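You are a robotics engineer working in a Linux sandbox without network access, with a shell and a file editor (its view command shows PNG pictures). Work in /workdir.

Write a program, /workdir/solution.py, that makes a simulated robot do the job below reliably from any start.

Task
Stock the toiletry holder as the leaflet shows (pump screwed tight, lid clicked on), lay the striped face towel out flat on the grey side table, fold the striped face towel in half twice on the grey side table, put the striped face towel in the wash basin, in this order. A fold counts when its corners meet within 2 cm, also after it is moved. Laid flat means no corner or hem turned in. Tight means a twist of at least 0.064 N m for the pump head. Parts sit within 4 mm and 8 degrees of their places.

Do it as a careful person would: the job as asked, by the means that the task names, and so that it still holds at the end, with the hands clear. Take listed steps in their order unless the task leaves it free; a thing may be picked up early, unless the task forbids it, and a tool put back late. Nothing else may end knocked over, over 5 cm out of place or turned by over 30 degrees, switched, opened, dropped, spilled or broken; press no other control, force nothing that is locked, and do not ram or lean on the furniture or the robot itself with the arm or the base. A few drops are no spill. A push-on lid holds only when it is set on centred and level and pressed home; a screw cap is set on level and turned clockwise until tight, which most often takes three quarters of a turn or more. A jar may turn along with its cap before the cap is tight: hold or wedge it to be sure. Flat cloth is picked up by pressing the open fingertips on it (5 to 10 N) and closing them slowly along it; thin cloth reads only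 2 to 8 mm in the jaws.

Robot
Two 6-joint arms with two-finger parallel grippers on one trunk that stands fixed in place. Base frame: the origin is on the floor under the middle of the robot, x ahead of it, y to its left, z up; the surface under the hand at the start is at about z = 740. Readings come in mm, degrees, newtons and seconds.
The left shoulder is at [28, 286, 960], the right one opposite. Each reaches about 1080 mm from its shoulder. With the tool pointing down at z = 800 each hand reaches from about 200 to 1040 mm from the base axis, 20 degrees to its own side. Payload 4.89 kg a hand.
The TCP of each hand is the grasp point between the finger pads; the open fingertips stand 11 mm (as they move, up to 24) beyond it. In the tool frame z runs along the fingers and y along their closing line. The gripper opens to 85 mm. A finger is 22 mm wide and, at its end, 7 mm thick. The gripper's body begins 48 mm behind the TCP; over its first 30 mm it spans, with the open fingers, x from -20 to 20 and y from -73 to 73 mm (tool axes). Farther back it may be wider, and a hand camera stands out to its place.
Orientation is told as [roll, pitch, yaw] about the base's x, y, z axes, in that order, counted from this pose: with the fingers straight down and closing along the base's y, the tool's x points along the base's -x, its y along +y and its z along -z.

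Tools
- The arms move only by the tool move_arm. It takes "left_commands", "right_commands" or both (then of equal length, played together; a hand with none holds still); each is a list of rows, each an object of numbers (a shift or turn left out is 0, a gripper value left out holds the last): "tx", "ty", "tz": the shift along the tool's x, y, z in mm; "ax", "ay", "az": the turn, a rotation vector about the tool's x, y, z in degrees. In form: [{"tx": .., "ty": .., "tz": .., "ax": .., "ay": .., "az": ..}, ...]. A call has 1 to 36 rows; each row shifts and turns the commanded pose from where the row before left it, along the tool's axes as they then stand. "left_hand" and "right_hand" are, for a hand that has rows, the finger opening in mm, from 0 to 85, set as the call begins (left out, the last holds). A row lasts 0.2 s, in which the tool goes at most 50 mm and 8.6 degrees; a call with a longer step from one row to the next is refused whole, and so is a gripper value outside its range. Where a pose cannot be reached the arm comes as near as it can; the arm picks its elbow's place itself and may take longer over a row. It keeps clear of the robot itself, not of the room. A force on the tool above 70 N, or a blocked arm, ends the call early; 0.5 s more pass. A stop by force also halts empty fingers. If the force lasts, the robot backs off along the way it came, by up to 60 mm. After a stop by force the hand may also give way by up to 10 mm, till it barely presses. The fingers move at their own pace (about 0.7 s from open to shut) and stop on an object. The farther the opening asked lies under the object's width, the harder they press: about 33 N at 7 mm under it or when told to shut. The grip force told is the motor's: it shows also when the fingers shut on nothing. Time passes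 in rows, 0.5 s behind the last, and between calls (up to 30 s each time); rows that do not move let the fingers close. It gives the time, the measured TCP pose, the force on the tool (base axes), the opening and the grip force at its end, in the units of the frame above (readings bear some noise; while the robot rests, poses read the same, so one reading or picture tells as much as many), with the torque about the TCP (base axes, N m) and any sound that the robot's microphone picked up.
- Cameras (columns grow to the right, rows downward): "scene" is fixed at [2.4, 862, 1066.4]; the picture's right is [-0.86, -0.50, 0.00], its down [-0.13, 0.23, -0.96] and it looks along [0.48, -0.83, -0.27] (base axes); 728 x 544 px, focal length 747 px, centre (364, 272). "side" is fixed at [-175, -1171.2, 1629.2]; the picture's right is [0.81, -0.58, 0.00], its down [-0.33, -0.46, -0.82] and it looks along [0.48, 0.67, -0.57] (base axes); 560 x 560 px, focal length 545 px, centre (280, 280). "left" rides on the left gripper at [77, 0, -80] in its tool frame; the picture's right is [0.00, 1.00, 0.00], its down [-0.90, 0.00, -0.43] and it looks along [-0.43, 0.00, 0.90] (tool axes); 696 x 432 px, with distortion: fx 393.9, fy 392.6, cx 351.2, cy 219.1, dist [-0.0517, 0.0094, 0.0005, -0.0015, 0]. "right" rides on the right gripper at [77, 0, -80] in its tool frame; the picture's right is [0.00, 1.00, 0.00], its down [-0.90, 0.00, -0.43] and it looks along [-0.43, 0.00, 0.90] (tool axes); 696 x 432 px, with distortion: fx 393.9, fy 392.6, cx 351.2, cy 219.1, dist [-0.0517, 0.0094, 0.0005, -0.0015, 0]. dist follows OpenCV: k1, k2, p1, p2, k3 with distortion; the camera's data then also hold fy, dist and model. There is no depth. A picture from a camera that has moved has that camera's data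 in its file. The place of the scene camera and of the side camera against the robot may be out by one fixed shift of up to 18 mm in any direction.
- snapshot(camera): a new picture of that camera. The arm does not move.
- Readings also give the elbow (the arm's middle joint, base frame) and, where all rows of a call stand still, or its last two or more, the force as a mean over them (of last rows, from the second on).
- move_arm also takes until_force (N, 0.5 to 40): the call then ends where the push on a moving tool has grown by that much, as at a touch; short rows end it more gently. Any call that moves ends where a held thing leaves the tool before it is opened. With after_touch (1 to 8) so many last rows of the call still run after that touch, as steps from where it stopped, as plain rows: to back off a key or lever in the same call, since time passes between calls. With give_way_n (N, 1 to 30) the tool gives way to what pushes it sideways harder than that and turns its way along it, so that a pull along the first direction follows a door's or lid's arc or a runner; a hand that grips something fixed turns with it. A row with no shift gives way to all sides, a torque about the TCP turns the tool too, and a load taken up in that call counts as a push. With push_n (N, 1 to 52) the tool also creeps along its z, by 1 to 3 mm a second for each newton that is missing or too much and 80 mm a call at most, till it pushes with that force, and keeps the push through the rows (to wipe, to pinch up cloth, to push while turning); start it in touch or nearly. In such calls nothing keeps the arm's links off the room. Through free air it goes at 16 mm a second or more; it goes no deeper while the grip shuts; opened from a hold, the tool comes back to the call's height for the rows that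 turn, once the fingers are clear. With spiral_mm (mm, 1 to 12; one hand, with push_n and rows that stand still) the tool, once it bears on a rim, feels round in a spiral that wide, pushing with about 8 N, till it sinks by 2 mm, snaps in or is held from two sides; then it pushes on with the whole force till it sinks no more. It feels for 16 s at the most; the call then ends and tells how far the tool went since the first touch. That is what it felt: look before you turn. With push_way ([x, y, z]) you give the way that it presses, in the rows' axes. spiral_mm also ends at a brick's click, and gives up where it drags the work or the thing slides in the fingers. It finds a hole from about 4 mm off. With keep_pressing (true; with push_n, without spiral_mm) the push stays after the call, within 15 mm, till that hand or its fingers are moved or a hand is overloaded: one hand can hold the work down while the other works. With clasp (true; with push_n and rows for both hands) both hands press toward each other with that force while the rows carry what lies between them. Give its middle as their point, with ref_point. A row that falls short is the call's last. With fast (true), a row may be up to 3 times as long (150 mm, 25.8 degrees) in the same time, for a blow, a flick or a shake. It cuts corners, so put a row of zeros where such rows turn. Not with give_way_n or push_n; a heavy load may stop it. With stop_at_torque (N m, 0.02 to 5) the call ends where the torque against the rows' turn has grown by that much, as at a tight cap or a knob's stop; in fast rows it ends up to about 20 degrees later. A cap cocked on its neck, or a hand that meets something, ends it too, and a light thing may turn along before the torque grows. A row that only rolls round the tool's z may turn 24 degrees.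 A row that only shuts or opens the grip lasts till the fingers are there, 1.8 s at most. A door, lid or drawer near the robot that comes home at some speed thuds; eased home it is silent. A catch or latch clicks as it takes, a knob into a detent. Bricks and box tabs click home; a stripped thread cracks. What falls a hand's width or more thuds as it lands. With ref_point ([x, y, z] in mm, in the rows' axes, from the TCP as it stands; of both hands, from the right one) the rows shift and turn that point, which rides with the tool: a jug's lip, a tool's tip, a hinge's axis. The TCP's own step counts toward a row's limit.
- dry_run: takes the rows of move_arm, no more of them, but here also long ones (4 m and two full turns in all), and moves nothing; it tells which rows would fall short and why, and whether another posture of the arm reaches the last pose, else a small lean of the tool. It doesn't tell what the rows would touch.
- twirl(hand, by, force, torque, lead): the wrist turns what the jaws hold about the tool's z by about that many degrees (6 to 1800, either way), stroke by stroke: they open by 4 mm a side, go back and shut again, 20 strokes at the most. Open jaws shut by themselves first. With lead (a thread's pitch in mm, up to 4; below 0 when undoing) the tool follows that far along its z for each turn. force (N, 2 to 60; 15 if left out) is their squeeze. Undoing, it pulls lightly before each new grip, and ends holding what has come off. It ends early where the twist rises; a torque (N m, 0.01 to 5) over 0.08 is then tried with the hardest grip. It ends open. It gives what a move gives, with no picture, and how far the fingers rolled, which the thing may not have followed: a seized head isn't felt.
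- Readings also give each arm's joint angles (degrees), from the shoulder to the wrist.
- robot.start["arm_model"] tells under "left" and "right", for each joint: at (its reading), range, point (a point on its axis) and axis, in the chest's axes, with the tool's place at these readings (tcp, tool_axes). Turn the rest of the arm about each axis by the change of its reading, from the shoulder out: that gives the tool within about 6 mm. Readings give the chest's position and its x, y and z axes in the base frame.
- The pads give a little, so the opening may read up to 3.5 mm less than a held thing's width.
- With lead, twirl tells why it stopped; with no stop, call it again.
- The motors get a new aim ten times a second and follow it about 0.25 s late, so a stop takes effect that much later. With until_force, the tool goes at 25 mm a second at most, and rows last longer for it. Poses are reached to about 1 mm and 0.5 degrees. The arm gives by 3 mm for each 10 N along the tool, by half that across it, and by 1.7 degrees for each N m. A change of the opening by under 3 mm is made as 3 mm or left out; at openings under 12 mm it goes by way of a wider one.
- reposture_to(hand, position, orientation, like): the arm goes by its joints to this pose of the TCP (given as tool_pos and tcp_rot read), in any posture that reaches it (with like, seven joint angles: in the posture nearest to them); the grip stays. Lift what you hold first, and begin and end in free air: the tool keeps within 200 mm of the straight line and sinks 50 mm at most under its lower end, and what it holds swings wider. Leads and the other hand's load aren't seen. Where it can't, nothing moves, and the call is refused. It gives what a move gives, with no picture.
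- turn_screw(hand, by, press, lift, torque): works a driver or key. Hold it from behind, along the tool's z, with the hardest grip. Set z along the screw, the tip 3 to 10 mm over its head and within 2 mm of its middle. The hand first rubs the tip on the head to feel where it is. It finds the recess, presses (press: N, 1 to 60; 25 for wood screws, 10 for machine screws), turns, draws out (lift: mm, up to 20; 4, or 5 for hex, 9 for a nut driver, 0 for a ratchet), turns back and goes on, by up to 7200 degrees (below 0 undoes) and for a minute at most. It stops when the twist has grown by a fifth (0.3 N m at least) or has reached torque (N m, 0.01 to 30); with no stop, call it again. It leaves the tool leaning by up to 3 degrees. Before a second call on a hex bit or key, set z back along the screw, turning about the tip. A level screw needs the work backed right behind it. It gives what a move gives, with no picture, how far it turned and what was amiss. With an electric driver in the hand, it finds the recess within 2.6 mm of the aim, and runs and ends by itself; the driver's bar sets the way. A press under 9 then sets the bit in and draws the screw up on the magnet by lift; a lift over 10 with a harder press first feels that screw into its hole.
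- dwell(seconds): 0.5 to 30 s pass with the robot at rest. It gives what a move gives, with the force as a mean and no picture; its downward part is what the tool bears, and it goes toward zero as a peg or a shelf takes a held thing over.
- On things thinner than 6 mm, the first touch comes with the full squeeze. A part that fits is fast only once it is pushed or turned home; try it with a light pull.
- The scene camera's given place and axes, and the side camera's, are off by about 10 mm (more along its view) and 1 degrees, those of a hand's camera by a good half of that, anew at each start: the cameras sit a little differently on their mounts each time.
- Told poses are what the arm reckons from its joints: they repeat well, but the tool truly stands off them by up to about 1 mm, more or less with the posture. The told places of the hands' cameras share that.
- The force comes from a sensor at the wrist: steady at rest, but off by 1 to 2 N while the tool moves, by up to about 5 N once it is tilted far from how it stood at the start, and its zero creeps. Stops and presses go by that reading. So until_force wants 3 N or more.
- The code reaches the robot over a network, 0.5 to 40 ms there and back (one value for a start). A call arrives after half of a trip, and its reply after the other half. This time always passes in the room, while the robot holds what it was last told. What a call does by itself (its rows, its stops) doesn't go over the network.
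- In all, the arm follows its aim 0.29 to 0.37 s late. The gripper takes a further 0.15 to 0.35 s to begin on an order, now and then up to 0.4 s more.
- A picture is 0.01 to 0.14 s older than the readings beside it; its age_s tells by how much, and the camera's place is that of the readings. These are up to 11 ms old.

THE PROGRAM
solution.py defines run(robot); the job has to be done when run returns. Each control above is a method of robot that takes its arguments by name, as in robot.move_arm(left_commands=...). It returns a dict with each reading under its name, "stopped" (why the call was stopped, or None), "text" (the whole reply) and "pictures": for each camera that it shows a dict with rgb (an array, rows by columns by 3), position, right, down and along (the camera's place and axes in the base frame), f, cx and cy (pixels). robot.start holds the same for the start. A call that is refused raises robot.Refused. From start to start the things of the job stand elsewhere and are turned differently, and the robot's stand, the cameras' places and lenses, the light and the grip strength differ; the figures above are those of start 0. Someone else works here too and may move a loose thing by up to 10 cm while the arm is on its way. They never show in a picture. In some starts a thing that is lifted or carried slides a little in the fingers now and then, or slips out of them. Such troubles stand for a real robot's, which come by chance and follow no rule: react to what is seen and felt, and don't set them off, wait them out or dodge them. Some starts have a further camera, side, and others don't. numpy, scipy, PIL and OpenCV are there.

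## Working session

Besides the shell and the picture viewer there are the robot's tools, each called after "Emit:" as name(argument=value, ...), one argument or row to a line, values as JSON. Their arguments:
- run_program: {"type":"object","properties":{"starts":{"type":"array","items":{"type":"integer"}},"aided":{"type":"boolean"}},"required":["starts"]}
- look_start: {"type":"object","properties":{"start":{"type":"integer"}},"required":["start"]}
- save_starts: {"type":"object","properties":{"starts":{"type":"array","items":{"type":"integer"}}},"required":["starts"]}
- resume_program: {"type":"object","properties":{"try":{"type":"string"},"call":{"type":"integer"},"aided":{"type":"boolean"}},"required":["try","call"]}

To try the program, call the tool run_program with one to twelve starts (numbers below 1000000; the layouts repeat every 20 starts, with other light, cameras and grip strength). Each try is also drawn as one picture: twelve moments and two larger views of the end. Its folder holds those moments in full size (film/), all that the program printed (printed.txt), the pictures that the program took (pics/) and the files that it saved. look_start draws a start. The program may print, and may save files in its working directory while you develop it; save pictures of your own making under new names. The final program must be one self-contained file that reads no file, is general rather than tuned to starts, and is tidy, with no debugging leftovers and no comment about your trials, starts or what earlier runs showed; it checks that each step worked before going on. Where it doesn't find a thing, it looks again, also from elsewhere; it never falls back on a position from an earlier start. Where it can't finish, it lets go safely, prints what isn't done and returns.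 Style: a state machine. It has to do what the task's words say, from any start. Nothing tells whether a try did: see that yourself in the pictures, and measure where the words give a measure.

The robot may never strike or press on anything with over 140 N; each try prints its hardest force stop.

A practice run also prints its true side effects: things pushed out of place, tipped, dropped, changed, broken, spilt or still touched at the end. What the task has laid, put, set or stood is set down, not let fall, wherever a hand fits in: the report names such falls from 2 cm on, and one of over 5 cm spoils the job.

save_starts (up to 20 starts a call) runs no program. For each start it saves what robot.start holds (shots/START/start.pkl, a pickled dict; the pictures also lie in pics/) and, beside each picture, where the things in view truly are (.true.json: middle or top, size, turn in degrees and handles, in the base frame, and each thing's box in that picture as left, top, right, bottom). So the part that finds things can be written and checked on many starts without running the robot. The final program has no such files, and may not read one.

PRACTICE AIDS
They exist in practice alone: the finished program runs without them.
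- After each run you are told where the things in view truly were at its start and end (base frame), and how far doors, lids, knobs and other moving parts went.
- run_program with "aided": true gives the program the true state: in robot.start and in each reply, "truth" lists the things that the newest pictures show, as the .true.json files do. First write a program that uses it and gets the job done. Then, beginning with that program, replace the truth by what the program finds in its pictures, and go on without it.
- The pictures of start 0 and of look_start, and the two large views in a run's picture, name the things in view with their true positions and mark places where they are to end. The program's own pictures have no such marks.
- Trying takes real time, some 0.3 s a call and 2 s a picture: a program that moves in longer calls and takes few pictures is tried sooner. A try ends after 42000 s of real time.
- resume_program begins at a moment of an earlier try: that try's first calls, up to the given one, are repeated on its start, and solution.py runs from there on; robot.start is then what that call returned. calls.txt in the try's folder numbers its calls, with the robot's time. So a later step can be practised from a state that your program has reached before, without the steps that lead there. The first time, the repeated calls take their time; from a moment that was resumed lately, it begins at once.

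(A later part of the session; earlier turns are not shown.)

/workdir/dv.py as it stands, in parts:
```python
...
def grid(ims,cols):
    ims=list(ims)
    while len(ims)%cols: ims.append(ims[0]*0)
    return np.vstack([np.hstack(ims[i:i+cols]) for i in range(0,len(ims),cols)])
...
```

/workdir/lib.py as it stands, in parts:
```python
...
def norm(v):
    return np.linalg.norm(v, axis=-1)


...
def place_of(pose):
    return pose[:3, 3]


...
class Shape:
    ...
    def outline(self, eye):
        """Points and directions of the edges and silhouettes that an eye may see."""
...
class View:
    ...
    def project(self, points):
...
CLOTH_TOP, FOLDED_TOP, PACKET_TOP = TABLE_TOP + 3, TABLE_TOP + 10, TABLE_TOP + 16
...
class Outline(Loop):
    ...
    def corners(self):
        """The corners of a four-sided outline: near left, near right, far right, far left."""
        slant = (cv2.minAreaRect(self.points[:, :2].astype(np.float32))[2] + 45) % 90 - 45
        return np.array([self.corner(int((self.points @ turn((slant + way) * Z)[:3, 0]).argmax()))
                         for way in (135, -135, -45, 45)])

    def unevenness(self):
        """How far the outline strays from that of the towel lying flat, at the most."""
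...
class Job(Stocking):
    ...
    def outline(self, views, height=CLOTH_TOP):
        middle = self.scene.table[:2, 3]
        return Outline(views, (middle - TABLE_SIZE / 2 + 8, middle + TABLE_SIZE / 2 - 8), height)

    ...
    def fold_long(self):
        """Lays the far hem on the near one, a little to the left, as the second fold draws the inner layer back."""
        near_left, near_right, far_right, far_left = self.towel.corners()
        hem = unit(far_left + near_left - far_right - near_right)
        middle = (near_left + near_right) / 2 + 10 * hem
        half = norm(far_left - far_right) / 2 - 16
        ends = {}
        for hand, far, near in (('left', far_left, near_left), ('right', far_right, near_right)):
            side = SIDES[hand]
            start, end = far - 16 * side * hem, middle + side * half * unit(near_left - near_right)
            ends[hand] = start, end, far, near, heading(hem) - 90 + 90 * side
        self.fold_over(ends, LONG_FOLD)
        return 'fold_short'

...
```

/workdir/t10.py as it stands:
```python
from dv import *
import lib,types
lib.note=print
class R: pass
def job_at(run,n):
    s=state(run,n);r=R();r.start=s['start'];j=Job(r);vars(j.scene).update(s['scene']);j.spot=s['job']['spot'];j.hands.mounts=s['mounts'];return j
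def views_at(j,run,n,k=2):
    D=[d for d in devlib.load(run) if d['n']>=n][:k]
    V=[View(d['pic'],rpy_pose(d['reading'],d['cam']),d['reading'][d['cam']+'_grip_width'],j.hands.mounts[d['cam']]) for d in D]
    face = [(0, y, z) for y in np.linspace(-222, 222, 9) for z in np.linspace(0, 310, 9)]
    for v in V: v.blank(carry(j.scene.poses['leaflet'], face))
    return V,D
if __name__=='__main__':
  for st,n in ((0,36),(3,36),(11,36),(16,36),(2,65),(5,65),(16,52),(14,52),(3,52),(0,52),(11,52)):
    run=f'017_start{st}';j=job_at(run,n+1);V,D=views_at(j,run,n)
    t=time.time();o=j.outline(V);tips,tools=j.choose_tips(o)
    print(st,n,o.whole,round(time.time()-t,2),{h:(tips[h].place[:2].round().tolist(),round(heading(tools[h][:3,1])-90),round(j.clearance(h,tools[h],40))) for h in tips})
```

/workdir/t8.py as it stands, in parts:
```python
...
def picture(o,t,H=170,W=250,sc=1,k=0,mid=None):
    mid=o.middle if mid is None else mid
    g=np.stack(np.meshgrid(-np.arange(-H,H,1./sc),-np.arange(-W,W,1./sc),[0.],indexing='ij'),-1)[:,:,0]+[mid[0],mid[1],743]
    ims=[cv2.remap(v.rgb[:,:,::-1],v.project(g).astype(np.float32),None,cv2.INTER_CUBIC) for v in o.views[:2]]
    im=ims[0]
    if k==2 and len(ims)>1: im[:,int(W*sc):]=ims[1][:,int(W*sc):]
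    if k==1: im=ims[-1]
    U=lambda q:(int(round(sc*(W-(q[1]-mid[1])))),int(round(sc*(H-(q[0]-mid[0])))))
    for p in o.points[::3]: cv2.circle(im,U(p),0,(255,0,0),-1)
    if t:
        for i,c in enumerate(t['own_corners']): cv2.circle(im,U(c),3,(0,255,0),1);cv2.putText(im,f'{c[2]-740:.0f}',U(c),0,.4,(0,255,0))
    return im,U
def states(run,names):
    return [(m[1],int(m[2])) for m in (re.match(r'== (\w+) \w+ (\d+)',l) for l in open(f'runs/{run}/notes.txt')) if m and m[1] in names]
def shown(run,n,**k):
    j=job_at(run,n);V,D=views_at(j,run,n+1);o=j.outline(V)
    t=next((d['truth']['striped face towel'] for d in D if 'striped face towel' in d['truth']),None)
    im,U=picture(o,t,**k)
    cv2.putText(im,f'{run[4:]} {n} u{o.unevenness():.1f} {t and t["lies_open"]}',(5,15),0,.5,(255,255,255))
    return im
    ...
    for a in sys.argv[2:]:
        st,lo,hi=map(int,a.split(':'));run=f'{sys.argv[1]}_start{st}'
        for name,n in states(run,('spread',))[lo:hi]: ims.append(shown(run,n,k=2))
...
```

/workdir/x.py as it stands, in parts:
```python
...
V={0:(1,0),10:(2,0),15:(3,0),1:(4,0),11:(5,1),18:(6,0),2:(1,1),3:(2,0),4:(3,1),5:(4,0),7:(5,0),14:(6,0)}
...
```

```bash
cd /workdir; export OMP_NUM_THREADS=1 OPENBLAS_NUM_THREADS=1; cat > t20.py <<'E'
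from t8 import *
lib.note=lambda *a:None
ims=[]
for st in sys.argv[2:]:
    run=f'{sys.argv[1]}_start{st}'
    out=[]
    for name,h in(('fold_short',FOLDED_TOP),('stow',PACKET_TOP),('finish',PACKET_TOP+4)):
      for _,n in states(run,(name,)):
        j=job_at(run,n);V,D=views_at(j,run,n+1,1 if name=='finish' else 2);o=j.outline(V,h)
        (x,y),(a,b),ang=cv2.minAreaRect(o.points[:,:2].astype(np.float32))
        c=o.corners()
        out.append(f'{name[:4]} {o.whole:d} {max(a,b):.0f}x{min(a,b):.0f} a{o.area/1000:.1f} '+' '.join(f'{norm(c[i]-c[i-1]):.0f}' for i in range(4)))
        if name=='finish':
            t=next((d['truth']['striped face towel'] for d in D if 'striped face towel' in d['truth']),None)
            im,U=picture(o,t,H=170,W=125,sc=1.3,mid=place_of(j.scene.poses['basin']));cv2.putText(im,run,(5,15),0,.5,(255,0,0));ims.append(im)
    print(st,' | '.join(out))
cv2.imwrite('v/a.png',grid(ims,6))
E
python t20.py 026 0 2 15 10 3 1 5 7 18 14 4
```

```text
0 fold 1 424x141 a57.3 132 419 141 420 | stow 1 197x143 a26.7 141 192 143 186 | stow 1 194x145 a26.8 137 191 141 187 | fini 1 201x148 a27.9 198 141 187 143
2 fold 1 422x143 a57.2 134 415 144 422 | stow 1 197x145 a26.7 140 192 146 182 | stow 1 196x150 a27.5 138 188 145 195 | fini 0 190x149 a26.9 181 142 190 143
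15 fold 1 423x141 a56.7 134 416 141 419 | stow 1 194x146 a26.8 140 189 146 186 | stow 1 191x146 a25.6 136 183 146 190 | fini 1 201x147 a26.4 192 148 198 128
10 fold 1 423x143 a57.5 136 415 142 423 | stow 1 194x150 a26.6 139 190 151 178 | stow 1 192x151 a26.3 135 189 153 184 | fini 1 204x155 a27.9 196 154 198 136
3 fold 1 422x143 a57.6 137 419 136 419 | stow 1 196x144 a26.5 143 190 145 182 | stow 1 194x152 a26.5 144 181 143 173 | fini 1 213x155 a28.5 209 146 172 148
1 fold 1 423x140 a57.0 134 418 138 422 | stow 1 194x145 a26.7 142 187 145 186 | stow 1 192x157 a27.4 138 182 148 192 | stow 1 191x156 a27.4 139 183 148 191 | fini 1 203x156 a27.5 179 148 201 125
5 fold 1 422x142 a57.6 133 418 139 422 | stow 1 193x146 a26.6 140 188 148 182 | stow 1 198x154 a27.0 126 186 156 191 | fini 0 207x159 a29.0 195 158 201 112
7 fold 1 418x146 a56.7 133 409 134 418 | stow 1 194x151 a26.4 136 190 155 178 | stow 1 188x153 a25.8 136 183 154 184 | fini 0 174x150 a23.5 171 146 164 149
18 fold 1 425x141 a57.6 135 418 141 422 | stow 1 198x145 a26.5 141 192 145 175 | stow 1 193x144 a26.0 140 194 140 178 | fini 0 217x191 a30.0 200 135 137 219
14 fold 1 425x142 a57.7 135 416 138 422 | stow 1 197x145 a26.9 141 193 145 184 | stow 1 192x147 a26.2 137 188 148 189 | fini 1 201x151 a27.3 194 150 201 128
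4 fold 1 419x144 a57.2 135 409 137 421 | stow 1 193x152 a26.5 138 190 155 179 | stow 1 196x149 a26.3 149 183 149 166 | fini 0 170x156 a23.5 160 159 160 153
```

View /workdir/v/a.png

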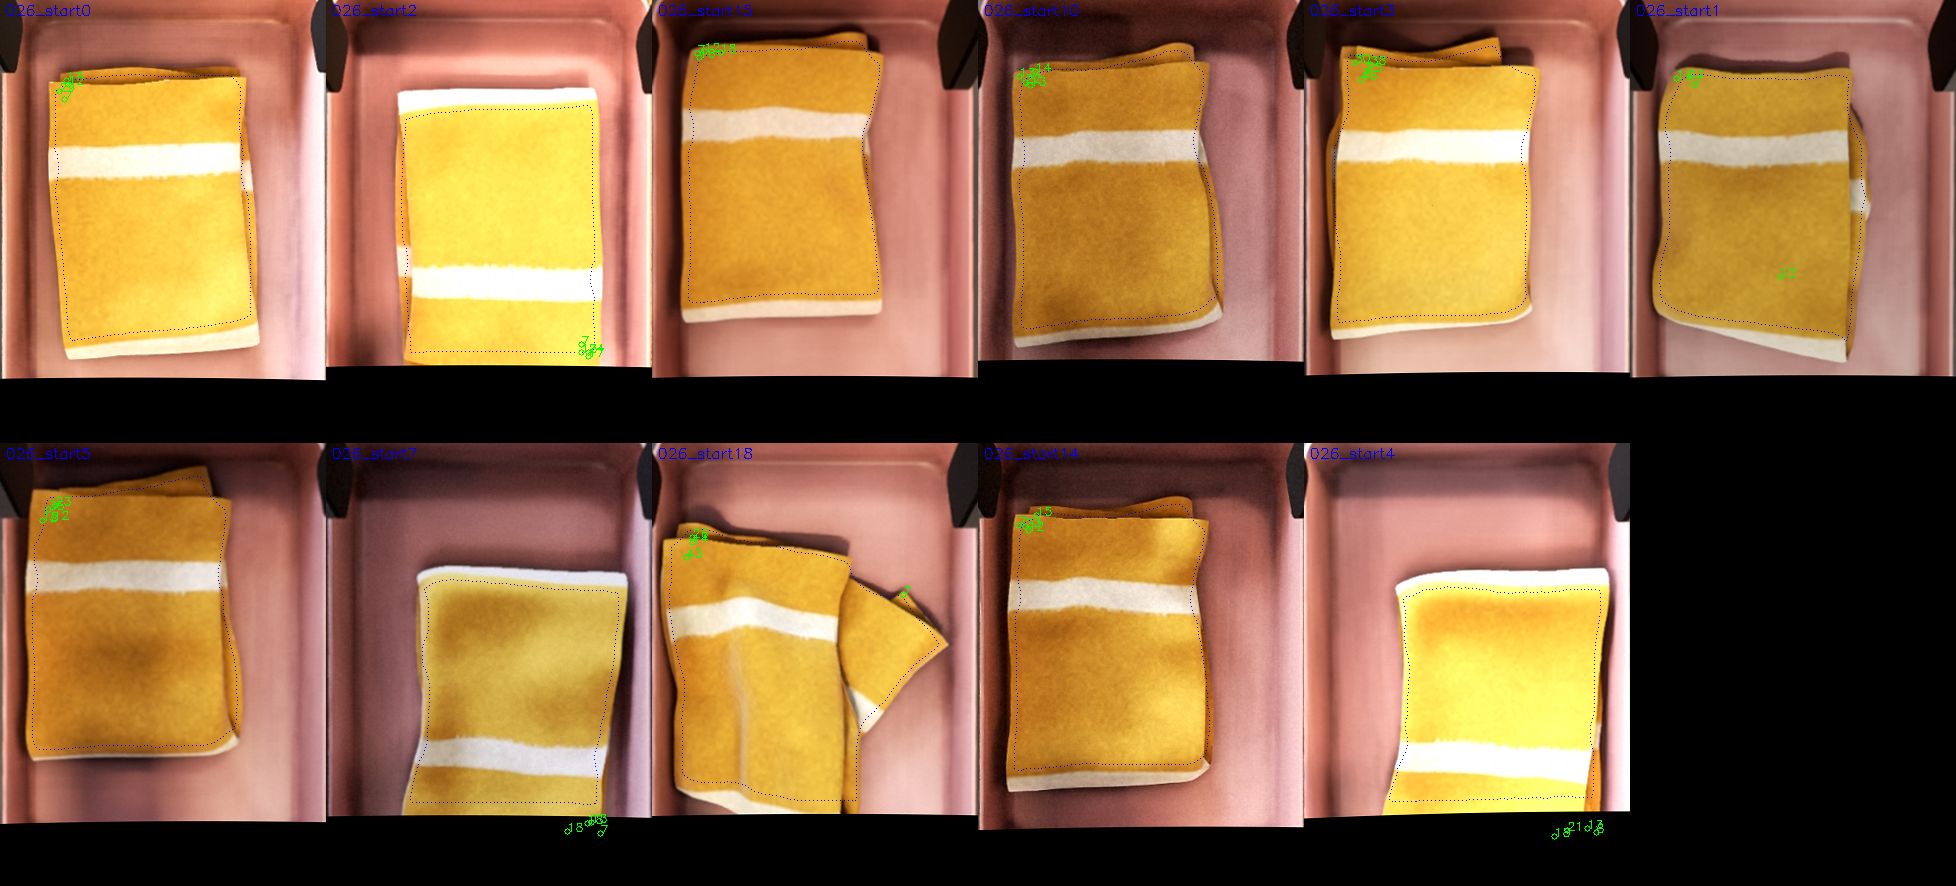

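```bash
cd /workdir; export OMP_NUM_THREADS=1 OPENBLAS_NUM_THREADS=1; python - <<'E'
import json,re
for st in (0,2,15,10,3,1,5,7,18,14,4):
    run=f'026_start{st}'
    n0=[int(m[1]) for m in (re.match(r'== stow \w+ (\d+)',l) for l in open(f'runs/{run}/notes.txt')) if m][0]
    out=[]
    for l in open(f'runs/{run}/log.jsonl'):
        d=json.loads(l)
        if d['n']>n0 and d['name']!='snapshot':
            r=d['reply']
            if r['right_grip_width']<30: out.append(f"{r['right_grip_width']}{'!' if r['stopped'] else ''}({r['right_grip_force']:.0f})")
            elif out and out[-1]!='|': out.append('|')
    print(st,' '.join(out))
E
grep -h -E "way \[" runs/026_start{0,2,7,4,10,1}/notes.txt
```

```text
0 9.2(30) 8.8(29) 8.8(28) 8.8(29) | 9.2(33) 8.5(33) 8.5(32) 8.5(32) |
2 10.0(27) 8.9(23) 8.9(23) 8.9(24) | 10.0(25) 9.2(24) 9.2(23) 9.2(23) |
15 12.5(37) 11.9(35) 11.9(35) 11.9(35) | 13.3(37) 12.8(35) 11.9(33) 12.5(33) |
10 10.8(40) 10.4(38) 10.4(38) 10.4(37) | 11.2(41) 10.8(39) 10.4(38) 10.4(38) |
3 10.8(32) 9.7(29) 9.7(29) 9.7(29) | 11.9(30) 11.1(29) 11.1(27) 11.1(27) |
1 10.4(37) 9.2(33) 9.2(33) 9.2(33) | 0.0(32) | 8.0(34) 7.6(33) 7.2(32) 7.6(32) |
5 10.0(30) 9.2(27) 9.2(26) 9.5(27) | 12.5(35) 11.5(34) 11.2(32) 11.2(33) |
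7 11.9(28) 10.5(23) 10.5(22) 10.5(22) | 11.5(28) 11.2(25) 10.8(25) 10.8(24) |
18 9.2(30) 8.4(30) 8.4(29) 8.4(30) | 9.2(32) 8.0(28) 8.0(28) 8.0(28) |
14 10.0(36) 9.6(33) 9.6(34) 9.2(32) | 10.8(44) 10.4(44) 9.6(42) 9.6(43) |
4 28.3(11) 14.3(19) 14.3(18) 14.3(18) | 25.2(11) 13.5(20) 13.3(20) 13.5(20) |
  way [0.0, 0.0, 0.0, 0.0, 0.0, 0.0, 0.0] 16.017585398905535
  way [0.0, 0.0, 0.0, 0.0, 0.0, 0.0, 0.6] 16.013498200093206
  way [0.0, 0.0, 0.0, 0.0, 0.0, 0.0, 0.0] 16.02357557084386
  way [0.0, 0.0, 0.0, 0.0, 0.0, 0.0, 0.0] 16.007507698576312
  way [0.0, 0.0, 0.0, 0.0, 0.0, 0.0, 0.0] 16.015009533286655
  way [0.0, 0.0, 0.0, 0.0, 0.0, 0.0, 0.0] 16.016073173307344
  way [0.0, 0.0, 0.0, 0.0, 0.0, 0.0, 0.0] 16.01101412667077
  way [0.0, 0.0, 0.0, 0.0, 0.0, 0.0, 0.0] 16.020071252489362
  way [0.0, 0.0, 0.0, 0.0, 0.0, 0.0, 0.0] 16.020699056933047
  way [0.0, 0.0, 0.0, 0.0, 0.0, 0.0, 0.0] 16.01038440254697
  way [0.0, 0.0, 0.0, 0.0, 0.0, 0.0, 0.0] -1.2923048784490057
  way [0.0, 0.0, 0.0, 0.0, 0.0, 0.5, inf] -1.2817686660328746
```

```bash
cd /workdir; export OMP_NUM_THREADS=1 OPENBLAS_NUM_THREADS=1; python - <<'E'
import json,glob,numpy as np,os
for f in sorted(glob.glob('runs/*/log.jsonl')):
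    last={};ev=[]
    for l in open(f):
        try:d=json.loads(l)
        except: break
        r=d['reply']
        for t in r.get('truth') or []:
            p=t.get('middle',t.get('top'))
            if p is None: continue
            p=np.array(p);n=t['name']
            hands=[np.array(r[h+'_tool_pos']) for h in('left','right') if h+'_tool_pos' in r]
            if n in last:
                q,near,n0=last[n]
                if np.linalg.norm(p-q)>25 and abs(p[2]-q[2])<3 and not near: ev.append((n,n0,d['n'],(p-q).round().tolist()))
            last[n]=[p,False,d['n']]
        for n,v in last.items():
            for h in('left','right'):
                if h+'_tool_pos' in r:
                    hp=np.array(r[h+'_tool_pos'])
                    if hp[2]<v[0][2]+45 and np.linalg.norm((hp-v[0])[:2])<(300 if 'towel' in n or 'basin' in n else 90): v[1]=True
    ev=[e for e in ev if not('towel' in e[0] and e[1]>45)]
    if ev: print(f.split('/')[1],ev[:4])
E
```

```text
(no output)
```

```bash
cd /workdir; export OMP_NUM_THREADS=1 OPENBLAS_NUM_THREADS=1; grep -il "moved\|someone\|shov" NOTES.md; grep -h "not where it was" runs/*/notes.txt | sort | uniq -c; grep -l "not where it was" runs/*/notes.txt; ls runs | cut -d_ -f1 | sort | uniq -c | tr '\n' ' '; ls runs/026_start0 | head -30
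```

```text
      3 !! the dish is not where it was
     11 !! the holder is not where it was
     17 !! the towel is not where it was
runs/013_start0/notes.txt
runs/013_start10/notes.txt
runs/013_start18/notes.txt
runs/013_start6/notes.txt
runs/014_start16/notes.txt
runs/014_start2/notes.txt
runs/015_start21/notes.txt
runs/015_start35/notes.txt
runs/018_start16/notes.txt
runs/018_start5/notes.txt
runs/019_start11/notes.txt
runs/019_start14/notes.txt
runs/019_start16/notes.txt
runs/019_start17/notes.txt
runs/019_start4/notes.txt
runs/023_start11/notes.txt
runs/026_start11/notes.txt
runs/026_start2/notes.txt
      1 002       1 003       4 004       1 005       8 006      12 007       2 008       1 009       1 010       1 011       1 012       4 013      12 014      12 015       1 016      12 017      12 018      12 019       1 020       1 021      12 022      12 023       1 024       1 025      12 026 calls.txt
film
film.png
log.jsonl
notes.txt
pics
printed.txt
solution.py
state_000_map_table.pkl
state_018_map_towel.pkl
state_034_spread.pkl
state_044_lay.pkl
state_050_spread.pkl
state_062_lay.pkl
state_068_spread.pkl
state_076_fold_long.pkl
state_089_fold_short.pkl
state_105_return_basin.pkl
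state_121_stow.pkl
state_135_stow.pkl
state_149_finish.pkl
state_151_done.pkl
```

```bash
cd /workdir; export OMP_NUM_THREADS=1 OPENBLAS_NUM_THREADS=1; for r in 013_start0 013_start10 013_start18 013_start6 014_start16 014_start2 015_start21 015_start35; do echo "-- $r"; grep -B2 "not where it was" runs/$r/notes.txt | grep -v '^--' | cut -c1-150 | head -9; done; python - <<'E'
import json,glob,numpy as np,os
for f in sorted(glob.glob('runs/01[345]*/log.jsonl')):
    last={};ev=[]
    for l in open(f):
        try:d=json.loads(l)
        except: break
        r=d['reply']
        for t in r.get('truth') or []:
            p=t.get('middle',t.get('top'))
            if p is None: continue
            p=np.array(p);n=t['name']
            if n in last:
                q,near,n0=last[n]
                if np.linalg.norm(p-q)>12 and not near: ev.append((n,n0,d['n'],(p-q).round().tolist()))
            last[n]=[p,False,d['n']]
        if r.get('left_grip_width',85)<80 and r.get('left_grip_force',0)>5:
            for v in last.values(): v[1]=True
    if ev: print(f.split('/')[1],ev[:4])
E
```

```text
-- 013_start0
  hold 0.28 0.42 [-0.  -2.3  0.6] [-5.3 -0.4  7.1] 28.8
  track holder 0.0 0.0 False
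!! the holder is not where it was
  hold 0.27 0.42 [ 0.  -8.2  0.1] [-8.1  0.6  9.5] 28.8
  track holder 0.0 0.0 False
!! the holder is not where it was
-- 013_start10
plan dish 1.7 True 80 85 0 0
  track dish 0.17 0.29 [-1.5 -0.1 -0. ]
!! the dish is not where it was
-- 013_start18
  hold 0.52 0.52 [-0.   0.2  0.1] [0.1 0.4 0.3] 80.0
  track holder 0.29 0.79 [ 2.3 -1.6 -0. ]
!! the holder is not where it was
-- 013_start6
  hold 0.33 0.47 [ 0.  -1.9 -0.2] [-3.4 -0.3  4.1] 28.5
  track holder 0.0 0.0 False
!! the holder is not where it was
-- 014_start16
    moved? 0.6 [ 0.  -1.1 -0. ] [-3.3 -0.1 -0.3]
  confirm bottle 0.66 0.23 [-4.5 -1.8  0. ] [-0.   0.1  0.8]
!! the holder is not where it was
    moved? 0.59 [ 0.  -2.5 -0. ] [-3.6 -0.2 -1.1]
  confirm bottle 0.6 0.39 [-3.7 -2.9 -0. ] [-0.   0.   0.5]
!! the holder is not where it was
-- 014_start2
    moved? 0.64 [ 0.  -4.9  0. ] [-4.  -0.1  0.3]
  confirm bottle 0.71 0.65 [ 3.5  3.5 -0. ] [-0.   0.   0.3]
!! the holder is not where it was
    moved? 0.57 [ 0.  -4.8  0. ] [-3.3 -0.3  0.8]
  confirm bottle 0.42 0.81 [1.5 7.4 0. ] [-0.   0.   0.4]
!! the holder is not where it was
    moved? 0.6 [ 0.  -4.2  0. ] [-4.1 -0.1  0.8]
  confirm bottle 0.75 0.54 [4.2 3.  0. ] [-0.  -0.  -0.8]
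!! the holder is not where it was
-- 015_start21
plan dish 1.0 True 80 85 0 0
  confirm dish 0.02 0.31 3.6 [-3.1  1.  -0. ] [ 0.   0.  -4.6]
!! the dish is not where it was
-- 015_start35
plan dish inf False 52 72 1 0
  confirm dish 0.08 0.22 5.2 [ 1.2  5.1 -0. ] [-0.  -0.  -0.9]
!! the dish is not where it was
```

```bash
cd /workdir; export OMP_NUM_THREADS=1 OPENBLAS_NUM_THREADS=1; python - <<'E'
import json,glob,re
for f in sorted(glob.glob('runs/01[45]*/log.jsonl')+glob.glob('runs/02[2-6]*/log.jsonl')):
    run=f.split('/')[1]
    if run=='026_start11': continue
    S=[(m[1],int(m[2])) for m in (re.match(r'== (\w+) \w+ (\d+)',l) for l in open(f'runs/{run}/notes.txt')) if m]
    for l in open(f):
        try:d=json.loads(l)
        except: break
        t=d['reply'].get('text','')
        for line in t.split('\n'):
            if 'out of reach' in line or 'short by' in line:
                st=[s for s,n in S if n<d['n']]
                k=d['args']
                print(run,d['n'],st[-1] if st else '',len(k.get('left_commands',k.get('right_commands',[]))),'fast' if k.get('fast') else '',re.sub('out of reach, approached as far as the arm can','',line)[:150])
E
python - <<'E'
import json
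for l in open('/workdir/runs/026_start11/log.jsonl'):
    d=json.loads(l)
    if d['n']==111: print({k:v for k,v in d['reply'].items() if k not in('truth','cams')})
E
```

```text
022_start11 59 spread 14 fast left hand : row 11 (row 11: the arm would meet the other arm; short by 18.0 mm and 10.0 degrees)
022_start11 59 spread 14 fast right hand : row 11 (row 11: the arm would meet the other arm; short by 10.0 mm and 1.0 degrees)
022_start11 61 spread 4  left hand : row 1 (row 1: the arm would meet the other arm; short by 20.0 mm and 5.0 degrees)
022_start11 62 spread 30  left hand : row 1 (row 1: the arm would meet the other arm; short by 5.0 mm and 1.0 degrees)
022_start11 63 spread 3  left hand : row 1 (row 1: the arm would meet the robot's body; short by 0.0 mm and 0.0 degrees)
022_start18 105 trail 31  right hand : row 1 (row 1: joint 6 at its end (1 is at the shoulder); short by 12.0 mm and 3.0 degrees)
022_start18 108 spread 10 fast right hand : row 1 (row 1: joint 6 at its end (1 is at the shoulder); short by 50.0 mm and 16.0 degrees)
022_start18 111 spread 10 fast right hand : row 1 (row 1: joint 6 at its end (1 is at the shoulder); short by 41.0 mm and 16.0 degrees)
022_start18 114 spread 10 fast right hand : row 1 (row 1: joint 6 at its end (1 is at the shoulder); short by 51.0 mm and 16.0 degrees)
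022_start18 117 spread 10 fast right hand : row 1 (row 1: joint 6 at its end (1 is at the shoulder); short by 80.0 mm and 16.0 degrees)
022_start18 119 spread 11  left hand : row 9 (row 9: the arm would meet the other arm; short by 26.0 mm and 4.0 degrees)
022_start18 120 spread 28  left hand : row 1 (row 1: the arm would meet the other arm; short by 5.0 mm and 1.0 degrees)
022_start18 121 spread 3  left hand : row 1 (row 1: the arm would meet the robot's body; short by 0.0 mm and 0.0 degrees)
022_start18 125 spread 10 fast right hand : row 1 (row 1: joint 6 at its end (1 is at the shoulder); short by 49.0 mm and 16.0 degrees)
022_start18 128 spread 10 fast right hand : row 1 (row 1: joint 6 at its end (1 is at the shoulder); short by 41.0 mm and 16.0 degrees)
022_start18 131 spread 10 fast right hand : row 1 (row 1: joint 6 at its end (1 is at the shoulder); short by 51.0 mm and 16.0 degrees)
023_start11 127 stow 19  right hand : row 19 (row 19: the arm would meet the robot's body; short by 17.0 mm and 0.0 degrees)
023_start7 107 lay 17  left hand : row 4 (row 4: joint 6 at its end (1 is at the shoulder); short by 13.0 mm and 4.0 degrees)
023_start7 108 lay 36  left hand : row 1 (row 1: joint 6 at its end (1 is at the shoulder); short by 21.0 mm and 7.0 degrees)
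023_start7 109 lay 18  left hand : row 1 (row 1: joint 6 at its end (1 is at the shoulder); short by 20.0 mm and 1.0 degrees)
023_start7 112 spread 10 fast left hand : row 1 (row 1: joint 6 at its end (1 is at the shoulder); short by 27.0 mm and 21.0 degrees)
023_start7 115 spread 10 fast left hand : row 1 (row 1: joint 6 at its end (1 is at the shoulder); short by 22.0 mm and 21.0 degrees)
023_start7 118 spread 10 fast left hand : row 1 (row 1: joint 6 at its end (1 is at the shoulder); short by 34.0 mm and 21.0 degrees)
025_start0 21  8  right hand : row 6 (row 6: the arm would meet the robot's body; short by 5.0 mm and 0.0 degrees)
025_start0 22  3  right hand : row 1 (row 1: the arm would meet the robot's body; short by 0.0 mm and 0.0 degrees)
026_start4 38 spread 14 fast right hand : row 10 (row 10: the arm would meet the other arm; short by 29.0 mm and 16.0 degrees)
{'stopped': None, 'text': "time: 182.5\nleft_tool_pos: [341.0, 73.9, 894.4]\nleft_tcp_rot: [7.8, 1.6, 155.6]\nleft_ft_force: [-1.3, 0.0, -0.6]\nleft_moment: [-0.06, -0.23, 0.09]\nleft_grip_width: 4.0\nleft_grip_force: 33.1\nleft_joint angles: [29.0, 0.8, 0.0, 129.7, 132.8, 82.4, -175.4]\nleft_elbow: [61.9, 411.0, 1385.0]\nleft hand out of reach, approached as far as the arm can: row 6 (row 6: joint 6 at its end (1 is at the shoulder); short by 9.0 mm and 3.0 degrees)\nright_tool_pos: [538.9, -223.9, 899.3]\nright_tcp_rot: [-7.4, 0.6, -86.2]\nright_ft_force: [-1.1, -0.3, 0.1]\nright_moment: [0.06, -0.1, -0.08]\nright_grip_width: 2.3\nright_grip_force: 32.3\nright_joint angles: [6.8, 14.4, 0.0, 109.6, 116.7, 89.0, 92.9]\nright_elbow: [164.0, -401.1, 1372.0]\nleft joints allow a turn about the tool's z of: [0.0, -350.0]\nright joints allow a turn about the tool's z of: [80.0, -260.0]\nchest position: [0.2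, 0.1, 960.0]\nchest axes: [[1.0, 0.0, 0.0], [0.0, 1.0, 0.0], [0.0, 0.0, 1.0]]", 'time': 182.5, 'left_tool_pos': [341.0, 73.9, 894.4], 'left_tcp_rot': [7.8, 1.6, 155.6], 'left_ft_force': [-1.3, 0.0, -0.6], 'left_moment': [-0.06, -0.23, 0.09], 'left_grip_width': 4.0, 'left_grip_force': 33.1, 'left_joint angles': [29.0, 0.8, 0.0, 129.7, 132.8, 82.4, -175.4], 'left_elbow': [61.9, 411.0, 1385.0], 'left hand out of reach, approached as far as the arm can': 'row 6 (row 6: joint 6 at its end (1 is at the shoulder); short by 9.0 mm and 3.0 degrees)', 'right_tool_pos': [538.9, -223.9, 899.3], 'right_tcp_rot': [-7.4, 0.6, -86.2], 'right_ft_force': [-1.1, -0.3, 0.1], 'right_moment': [0.06, -0.1, -0.08], 'right_grip_width': 2.3, 'right_grip_force': 32.3, 'right_joint angles': [6.8, 14.4, 0.0, 109.6, 116.7, 89.0, 92.9], 'right_elbow': [164.0, -401.1, 1372.0], "left joints allow a turn about the tool's z of": [0.0, -350.0], "right joints allow a turn about the tool's z of": [80.0, -260.0], 'chest position': [0.2, 0.1, 960.0], 'chest axes': [[1.0, 0.0, 0.0], [0.0, 1.0, 0.0], [0.0, 0.0, 1.0]]}
```

```bash
cd /workdir; export OMP_NUM_THREADS=1 OPENBLAS_NUM_THREADS=1; cat > t21.py <<'E'
from t8 import *
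lib.note=lambda *a:None
ims=[]
for st in sys.argv[2:]:
    run=f'{sys.argv[1]}_start{st}'
    n=states(run,('fold_long',))[0][1];n=[m for _,m in states(run,('spread',)) if m<n][-1]
    j=job_at(run,n);V,D=views_at(j,run,n+1);o=j.outline(V)
    t=next((d['truth']['striped face towel'] for d in D if 'striped face towel' in d['truth']),None)
    C=np.array(t['own_corners']);C=C[np.argsort(C[:,0])[:2]]
    print(st,t['lies_open'],round(o.unevenness(),1),C[:,2]-740, {k:v for k,v in t.items() if k in('size',)})
    for c in sorted(C,key=lambda c:-c[1]):
        v=V[0] if c[1]>o.middle[1] else V[-1]
        p=v.project(c[None])[0].round().astype(int)
        big=np.pad(v.rgb[:,:,::-1],((60,60),(60,60),(0,0)))
        im=cv2.resize(big[p[1]+60-45:p[1]+60+25,p[0]+60-40:p[0]+60+40],None,fx=3,fy=3,interpolation=cv2.INTER_CUBIC)
        cv2.putText(im,f'{st} z{c[2]-740:.0f}',(5,15),0,.5,(255,0,0));ims.append(im)
cv2.imwrite('v/a.png',grid(ims,6))
E
python t21.py 026 18 7 15 10 14 5 4 3 0
```

```text
18 0.99 8.4 [22. 10.] {}
7 1.0 8.2 [17. 11.] {}
15 0.99 5.0 [10. 14.] {}
10 0.99 5.4 [ 9. 15.] {}
14 0.99 6.9 [15.  9.] {}
5 1.0 8.7 [10. 10.] {}
4 1.0 8.0 [10. 10.] {}
3 0.99 7.5 [7. 7.] {}
0 1.0 9.0 [3. 6.] {}
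```

View /workdir/v/a.png

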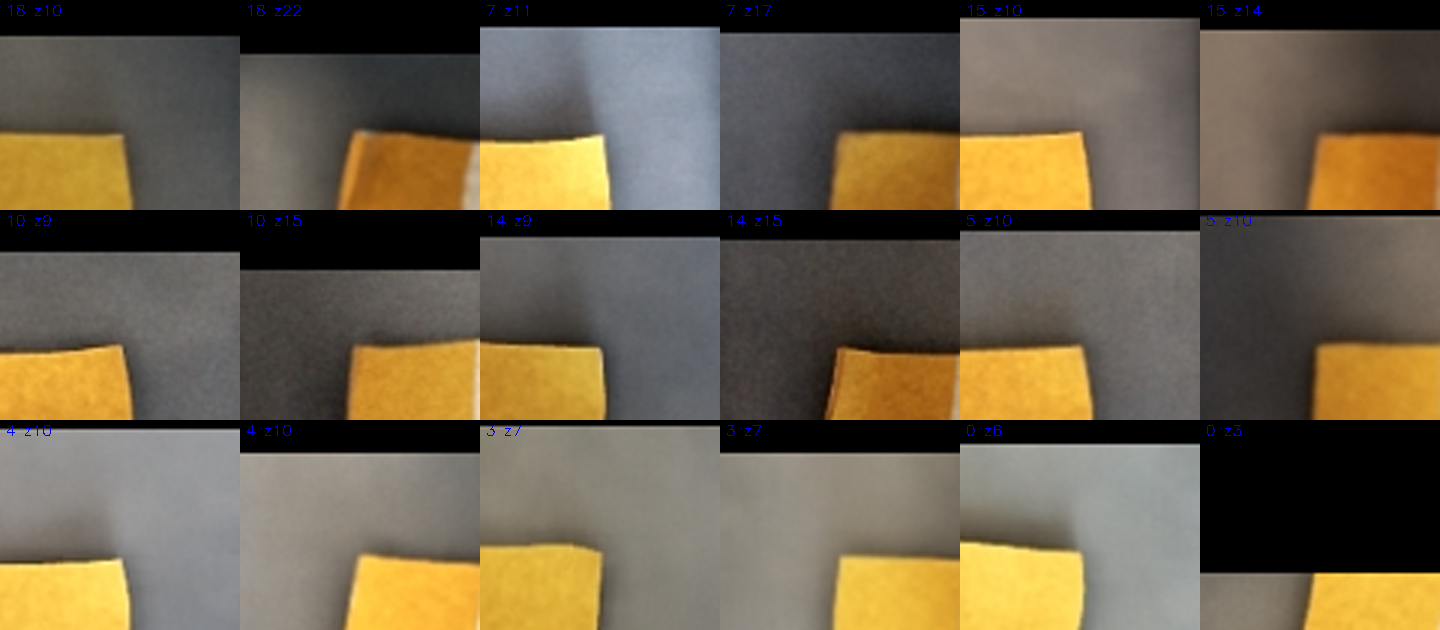

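```bash
cd /workdir; export OMP_NUM_THREADS=1 OPENBLAS_NUM_THREADS=1; for s in 0 15 10 3 1 5 7 18 14 2 4; do echo "$s $(grep -E '  room' runs/026_start$s/notes.txt | cut -c1-75) $(grep -E '  basin' runs/026_start$s/notes.txt | awk '{printf "%s ", substr($NF,1,4)}') $(grep -E '  clear \[[-0-9]+\]' runs/026_start$s/notes.txt)"; done; grep -n "solve(" prog/*.py; sed -n 1,60p prog/50_plan.py; cat prog/25_parts.py | sed -n 1,154p | grep -n -i "hand\|finger" 
```

```text
0   room [ 506.5  -164.43  740.  ] -107.25894067986252 -107.25894067986252 0.45 0.38 0.37    clear [17]
15   room [506.5  -91.22 740.  ] -50.191992871128775 -50.191992871128775 0.40 0.44 0.41    clear [18]
10   room [555.5    6.66 740.  ] -74.68768013382896 -74.68768013382896 0.49 0.50 0.52    clear [16]
3   room [ 556.5 -142.8  740. ] -118.89724746355438 -88.694325541012 0.45 0.43 0.44    clear [4]
1   room [ 459.   -139.72  740.  ] -76.41431622584912 -76.41431622584912 0.49 0.54 0.54    clear [22]
5   room [559.    -5.12 740.  ] -77.01095971058783 -77.01095971058783 0.43 0.34 0.36    clear [18]
7   room [554.   -91.27 740.  ] -62.058688147021826 -62.058688147021826 0.30 0.35 0.31    clear [18]
18   room [448.   -94.05 740.  ] -63.28294525784452 -63.28294525784452 0.43 0.46 0.43    clear [17]
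14   room [606.5  -46.33 740.  ] -119.53049898827373 -87.78691761115738 0.40 0.35 0.37    clear [1]
2   room [473.   -46.01 740.  ] -38.414435460821096 -38.414435460821096 0.43 0.49 0.48    clear [19]
4   room [ 606.5 -115.4  740. ] -72.22259964229283 -72.22259964229283 0.39 0.38 0.32    clear [21]
prog/20_vision.py:163:            step = np.linalg.solve(effect.T @ (weight[:, None] * effect) + stiffness,
prog/35_cloth.py:56:        place = np.linalg.solve(normals.T @ normals + pull, normals.T @ levels + pull @ self.points[index, :2])
prog/40_robot.py:33:    def solve(self, goal):
prog/40_robot.py:45:            step = np.degrees(np.linalg.solve(effect.T @ effect + 50 * np.eye(6), effect.T @ miss))
prog/40_robot.py:51:        angles = self.solve(pose)
prog/40_robot.py:64:        first, last = self.solve(start), self.solve(goal)
prog/50_plan.py:125:        wrist = arm.solve(pose @ grasp.tool)[-1]
prog/50_plan.py:133:                wrists = [arm.solve(tool)[-1] for tool in tools]

# ---------------------------------------------------------------------------------------------
# Planning how to take a part and where to bring it
# ---------------------------------------------------------------------------------------------

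# In the leaflet's order: what a part sits on, where it is set on, how far it has gone in by then,
# the turns that look alike, and how much farther it goes when it is fastened.
Seat = collections.namedtuple('Seat', 'parent offset depth turns travel')
ANY_TURN = range(0, 360, 15)
SEATS = {
    'bottle': Seat('holder', vec(-80, 0, 8.5), 27, range(0, 360, 90), 0),
    'pump': Seat('bottle', vec(0, 0, 75.5), 7, ANY_TURN, 5.3),
    'dish': Seat('holder', vec(-5, 0, 8.5), 6, (0, 180), 0),
    'soap': Seat('dish', vec(0, 0, 12), 6, (0, 180), 0),
    'beaker': Seat('holder', vec(74, 0, 8.5), 22, ANY_TURN, 0),
    'lid': Seat('beaker', vec(0, 0, 63), 7, ANY_TURN, 1),
}

# Where a part may be held: the height on its axis, its width there, the hand's yaws and pitches about
# that point, and how far the fingertips go past it.
Hold = collections.namedtuple('Hold', 'height width yaws pitches bites')
SLIGHT = (0, 10, -10, 20, -20, 30, -30)
STEEP = (0, 15, -15, 30, -30, 45, -45, 55, -55, 65, -65)
ACROSS = (90, -90, 75, -75, 105, -105)
HOLDS = {
    'bottle': [Hold(56, 40, range(0, 360, 90), STEEP, (12,))],
    'pump': [Hold(10, 29, ANY_TURN, STEEP, (7, 4))],
    'dish': [Hold(13, 80, (0, 180), SLIGHT, (5, 3)), Hold(13, 52, (90, 270), SLIGHT, (5, 3))],
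    'soap': [Hold(13, 68, (0, 180), SLIGHT, (5, 3)), Hold(13, 42, (90, 270), SLIGHT, (5, 3))],
    'beaker': [Hold(56, 47, ANY_TURN, STEEP, (12,))],
    'lid': [Hold(6, 55, ANY_TURN, SLIGHT, (4, 2))],
}

# More holds, which will do for moving a part to a handier place.
SHIFTING_HOLDS = {
    'bottle': [Hold(38, 40, range(0, 360, 90), ACROSS, (8,))],
    'pump': [Hold(9, 29, ANY_TURN, ACROSS, (7, 4)), Hold(-18, 6, ANY_TURN, ACROSS, (7,))],
    'dish': [Hold(13, 52, (90, 270), (40, -40, 50, -50), (3,))],
    'soap': [Hold(13, width, (yaw, yaw + 180), (40, -40, 50, -50), (3,)) for width, yaw in ((68, 0), (42, 90))],
    'beaker': [Hold(35, 47, ANY_TURN, ACROSS, (8,))],
    'lid': [Hold(8, 55, ANY_TURN, (30, -30, 40, -40), (-1,))],
}

# `tool` is the tool's pose in the part's frame.
Grasp = collections.namedtuple('Grasp', 'cost tool width opening')

BACK_OFF = 55.0
STARTING_TURN = 30.0  # the pump is turned so far on to its thread before it is let go


@functools.lru_cache(maxsize=None)
def hand_points(opening):
    """Points all over the hand, close together on the fingers."""
    points = []
    for x, y, z, hx, hy, hz, corner, _, _ in hand_shape(opening).prisms:
        step = 5 if z + hz > -12 else 14
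        outline = ring(hx, hy, corner, step)[0]
        points += [outline + (x, y, level) for level in np.linspace(z - hz, z + hz, 2 + int(hz / step))]
    return np.vstack(points)
```

```bash
cd /workdir; sed -n 60,158p prog/50_plan.py; cp prog/70_towel.py src/70_towel_run026.py
```

```text
def crowding(bodies, poses, opening):
    """A cost that grows as the hand comes near the bodies; infinite where it touches one."""
    gaps = np.min([bodies.gaps(carry(pose, hand_points(round(opening)))) for pose in poses], 0)
    return math.inf if gaps.min() < 1 else np.sum(np.maximum(1 - gaps / 10, 0) ** 2) * 3


def backed(tool, distance):
    return tool @ shift(-distance * Z)


def raised(pose, height):
    return shift(height * Z) @ pose


def lean(tool):
    return angle_between(tool[:3, 2], -Z)


def pose_cost(arm, bodies, tool, width, opening):
    """How awkward it is to bring the open hand to a pose and to close it there."""
    cost = 0.0
    for more in (lambda: crowding(bodies, [tool], width) / 2,
                 lambda: crowding(bodies, [backed(tool, d) for d in (0, 20, BACK_OFF)], opening) / 2,
                 lambda: max(arm.strain(pose) for pose in (tool, backed(tool, BACK_OFF), raised(tool, BACK_OFF)))):
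        cost += more() if cost < math.inf else 0
    return cost


def grasps_on(name, pose, holds):
    """All the ways to hold a part in which the hand touches it with its pads alone."""
    shape, upward = SHAPES[name], pose[2, :3]
    for hold in holds:
        phase = heading(upward) if hold.yaws is ANY_TURN and upward[2] < 0.99 else 0
        for yaw, pitch, bite in itertools.product(hold.yaws, hold.pitches, hold.bites):
            tool = tool_pose(hold.height * Z, phase + yaw, pitch) @ shift((bite - finger_reach(hold.width)) * Z)
            if lean(pose @ tool) > 65 or shape.distance(carry(tool, hand_points(hold.width + 2))).min() < 0.2:
                continue
            yield Grasp((hold.bites[0] - bite) * 0.15 + (pitch / 60) ** 2, tool, hold.width, min(hold.width + 20, 85))


def seat_poses(name, parent):
    return [parent @ shift(SEATS[name].offset) @ turn(angle * Z) for angle in SEATS[name].turns]


def picks_of(arm, bodies, name, pose, holds, shunned=()):
    """The grasps that can be made on a part where it lies, each with its least and its whole cost."""
    def least(grasp):
        tool = pose @ grasp.tool
        return grasp.cost + (lean(tool) / 35) ** 2 + sum(2 for other in shunned if norm(turn_between(other, tool)) < 20)

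    for grasp in sorted(grasps_on(name, pose, holds), key=least):
        more, opening = min((pose_cost(arm, bodies, pose @ grasp.tool, grasp.width, opening) + 0.04 * (grasp.opening - opening), opening)
                            for opening in {grasp.opening, min(grasp.width + 10, 85)})
        if more < math.inf:
            yield least(grasp), grasp._replace(cost=least(grasp) + more, opening=opening)


def plan_move(arm, bodies, pose, picks, goals, twist=0.0):
    """The cost, the grasp and the goal of the easiest move that ends with a clockwise twist."""
    best = (math.inf, None, None)
    for least, grasp in picks:
        if least > best[0] - 0.15:
            break
        wrist = arm.solve(pose @ grasp.tool)[-1]
        for goal in goals:
            cost = grasp.cost + (lean(goal @ grasp.tool) / 35) ** 2
            if cost > best[0] - 0.1 or lean(goal @ grasp.tool) > 70:
                continue
            tools = [goal @ turn(-angle * Z) @ grasp.tool for angle in sorted({0, twist})]
            cost += max(pose_cost(arm, bodies, tool, grasp.width, min(grasp.width + 10, 85)) for tool in tools)
            if cost < best[0]:
                wrists = [arm.solve(tool)[-1] for tool in tools]
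                cost += abs(wrists[0] - wrist) / 600
                if cost < best[0] and np.ptp(wrists) < 180:
                    best = (cost, grasp, goal)
    return best


def handy_places(bodies, name, pose, board):
    """Poses in which the part could rest on the board, well clear of everything else; the best first."""
    shape = SHAPES[name]
    lying = angle_between(pose[:3, 2], Z) > 60
    resting = (frame(pose[:3, :3]) if lying else turn(heading(pose[:3, 0]) * Z)) @ shift(-shape.middle)
    resting = raised(resting, -carry(resting, shape.shell(0, 400))[:, 2].min())
    spots = [carry(board, (x, y, 0)) for x in range(-120, 121, 20) for y in range(-80, 81, 20)]
    circle = ring(1, 1, 1, 0.4)[0]
    rooms = [sum(bodies.gaps(spot + radius * circle + 14 * Z).min() > 4 for radius in range(5, 90, 5))
             - 30 * (bodies.gaps(spot + np.vstack([radius * circle for radius in (5, 20, 35)]) + 14 * Z).min() < 4)
             + min(spot[0] - 440, 0) / 15 for spot in spots]
    chosen = []
    for k in np.argsort(rooms)[::-1]:
        if len(chosen) < 3 and all(norm(spots[k] - spot) > 45 for spot in chosen):
            chosen.append(spots[k])
    outward = -heading(resting[:3, 2]) if lying else 0
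    places = [shift(spot) @ turn((outward + yaw) * Z) @ resting
              for spot in chosen for yaw in (90, -90, 45, -45, 0, 135, -135, 180)]
    return [place for place in places if bodies.gaps(carry(raised(place, 6), shape.shell(0, 400))).min() > 3]
```

```bash
cd /workdir; python - <<'E'
import re,glob
for f in sorted(glob.glob('runs/02[236]*/notes.txt')):
    st=None;out=[]
    for l in open(f):
        m=re.match(r'== (\w+)',l)
        if m: st=m[1]
        if l.startswith('  pinched [') and st in('fold_long','fold_short'):
            out.append(st[5]+':'+','.join(re.findall(r'\((\d+\.\d), \[',l)))
    print(f.split('/')[1],' '.join(out),end=' || ')
E
```

```text
022_start0  || 022_start1  || 022_start10 l:4.1,4.1 s:7.6 || 022_start11  || 022_start12 l:4.1,4.1 s:11.6 || 022_start13 l:4.0,4.0 s:6.7 || 022_start15  || 022_start18  || 022_start19 l:4.5,4.5 s:13.2 || 022_start6 l:4.8,4.5 s:10.0 || 022_start8 l:3.6,4.1 s:7.1 || 022_start9 l:4.1,4.1 s:7.3 || 023_start0 l:4.3,5.2 s:7.9 || 023_start1 l:4.0,4.0 s:8.0 || 023_start10 l:4.1,4.1 s:7.1 || 023_start11 l:4.4,4.4 s:8.1 || 023_start14  || 023_start15  || 023_start18 l:4.4,4.4 s:8.4 || 023_start2 l:4.4,4.4 s:7.0 || 023_start3 l:4.3,4.3 s:7.6 || 023_start4 l:4.7,4.7 s:9.1 || 023_start5  || 023_start7  || 026_start0 l:4.3,4.0 s:7.2 || 026_start1 l:4.0,4.0 s:7.2 || 026_start10 l:4.1,4.1 s:6.4 || 026_start11  || 026_start14 l:4.0,4.0 s:6.4 || 026_start15 l:4.1,3.2 s:7.5 || 026_start18 l:4.4,4.4 s:7.6 || 026_start2 l:4.4,4.4 s:8.1 || 026_start3 l:4.3,4.1 s:6.8 || 026_start4 l:4.7,6.0 s:8.3 || 026_start5 l:4.5,4.0 s:6.8 || 026_start7 l:4.5,5.2 s:8.0 || 
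```

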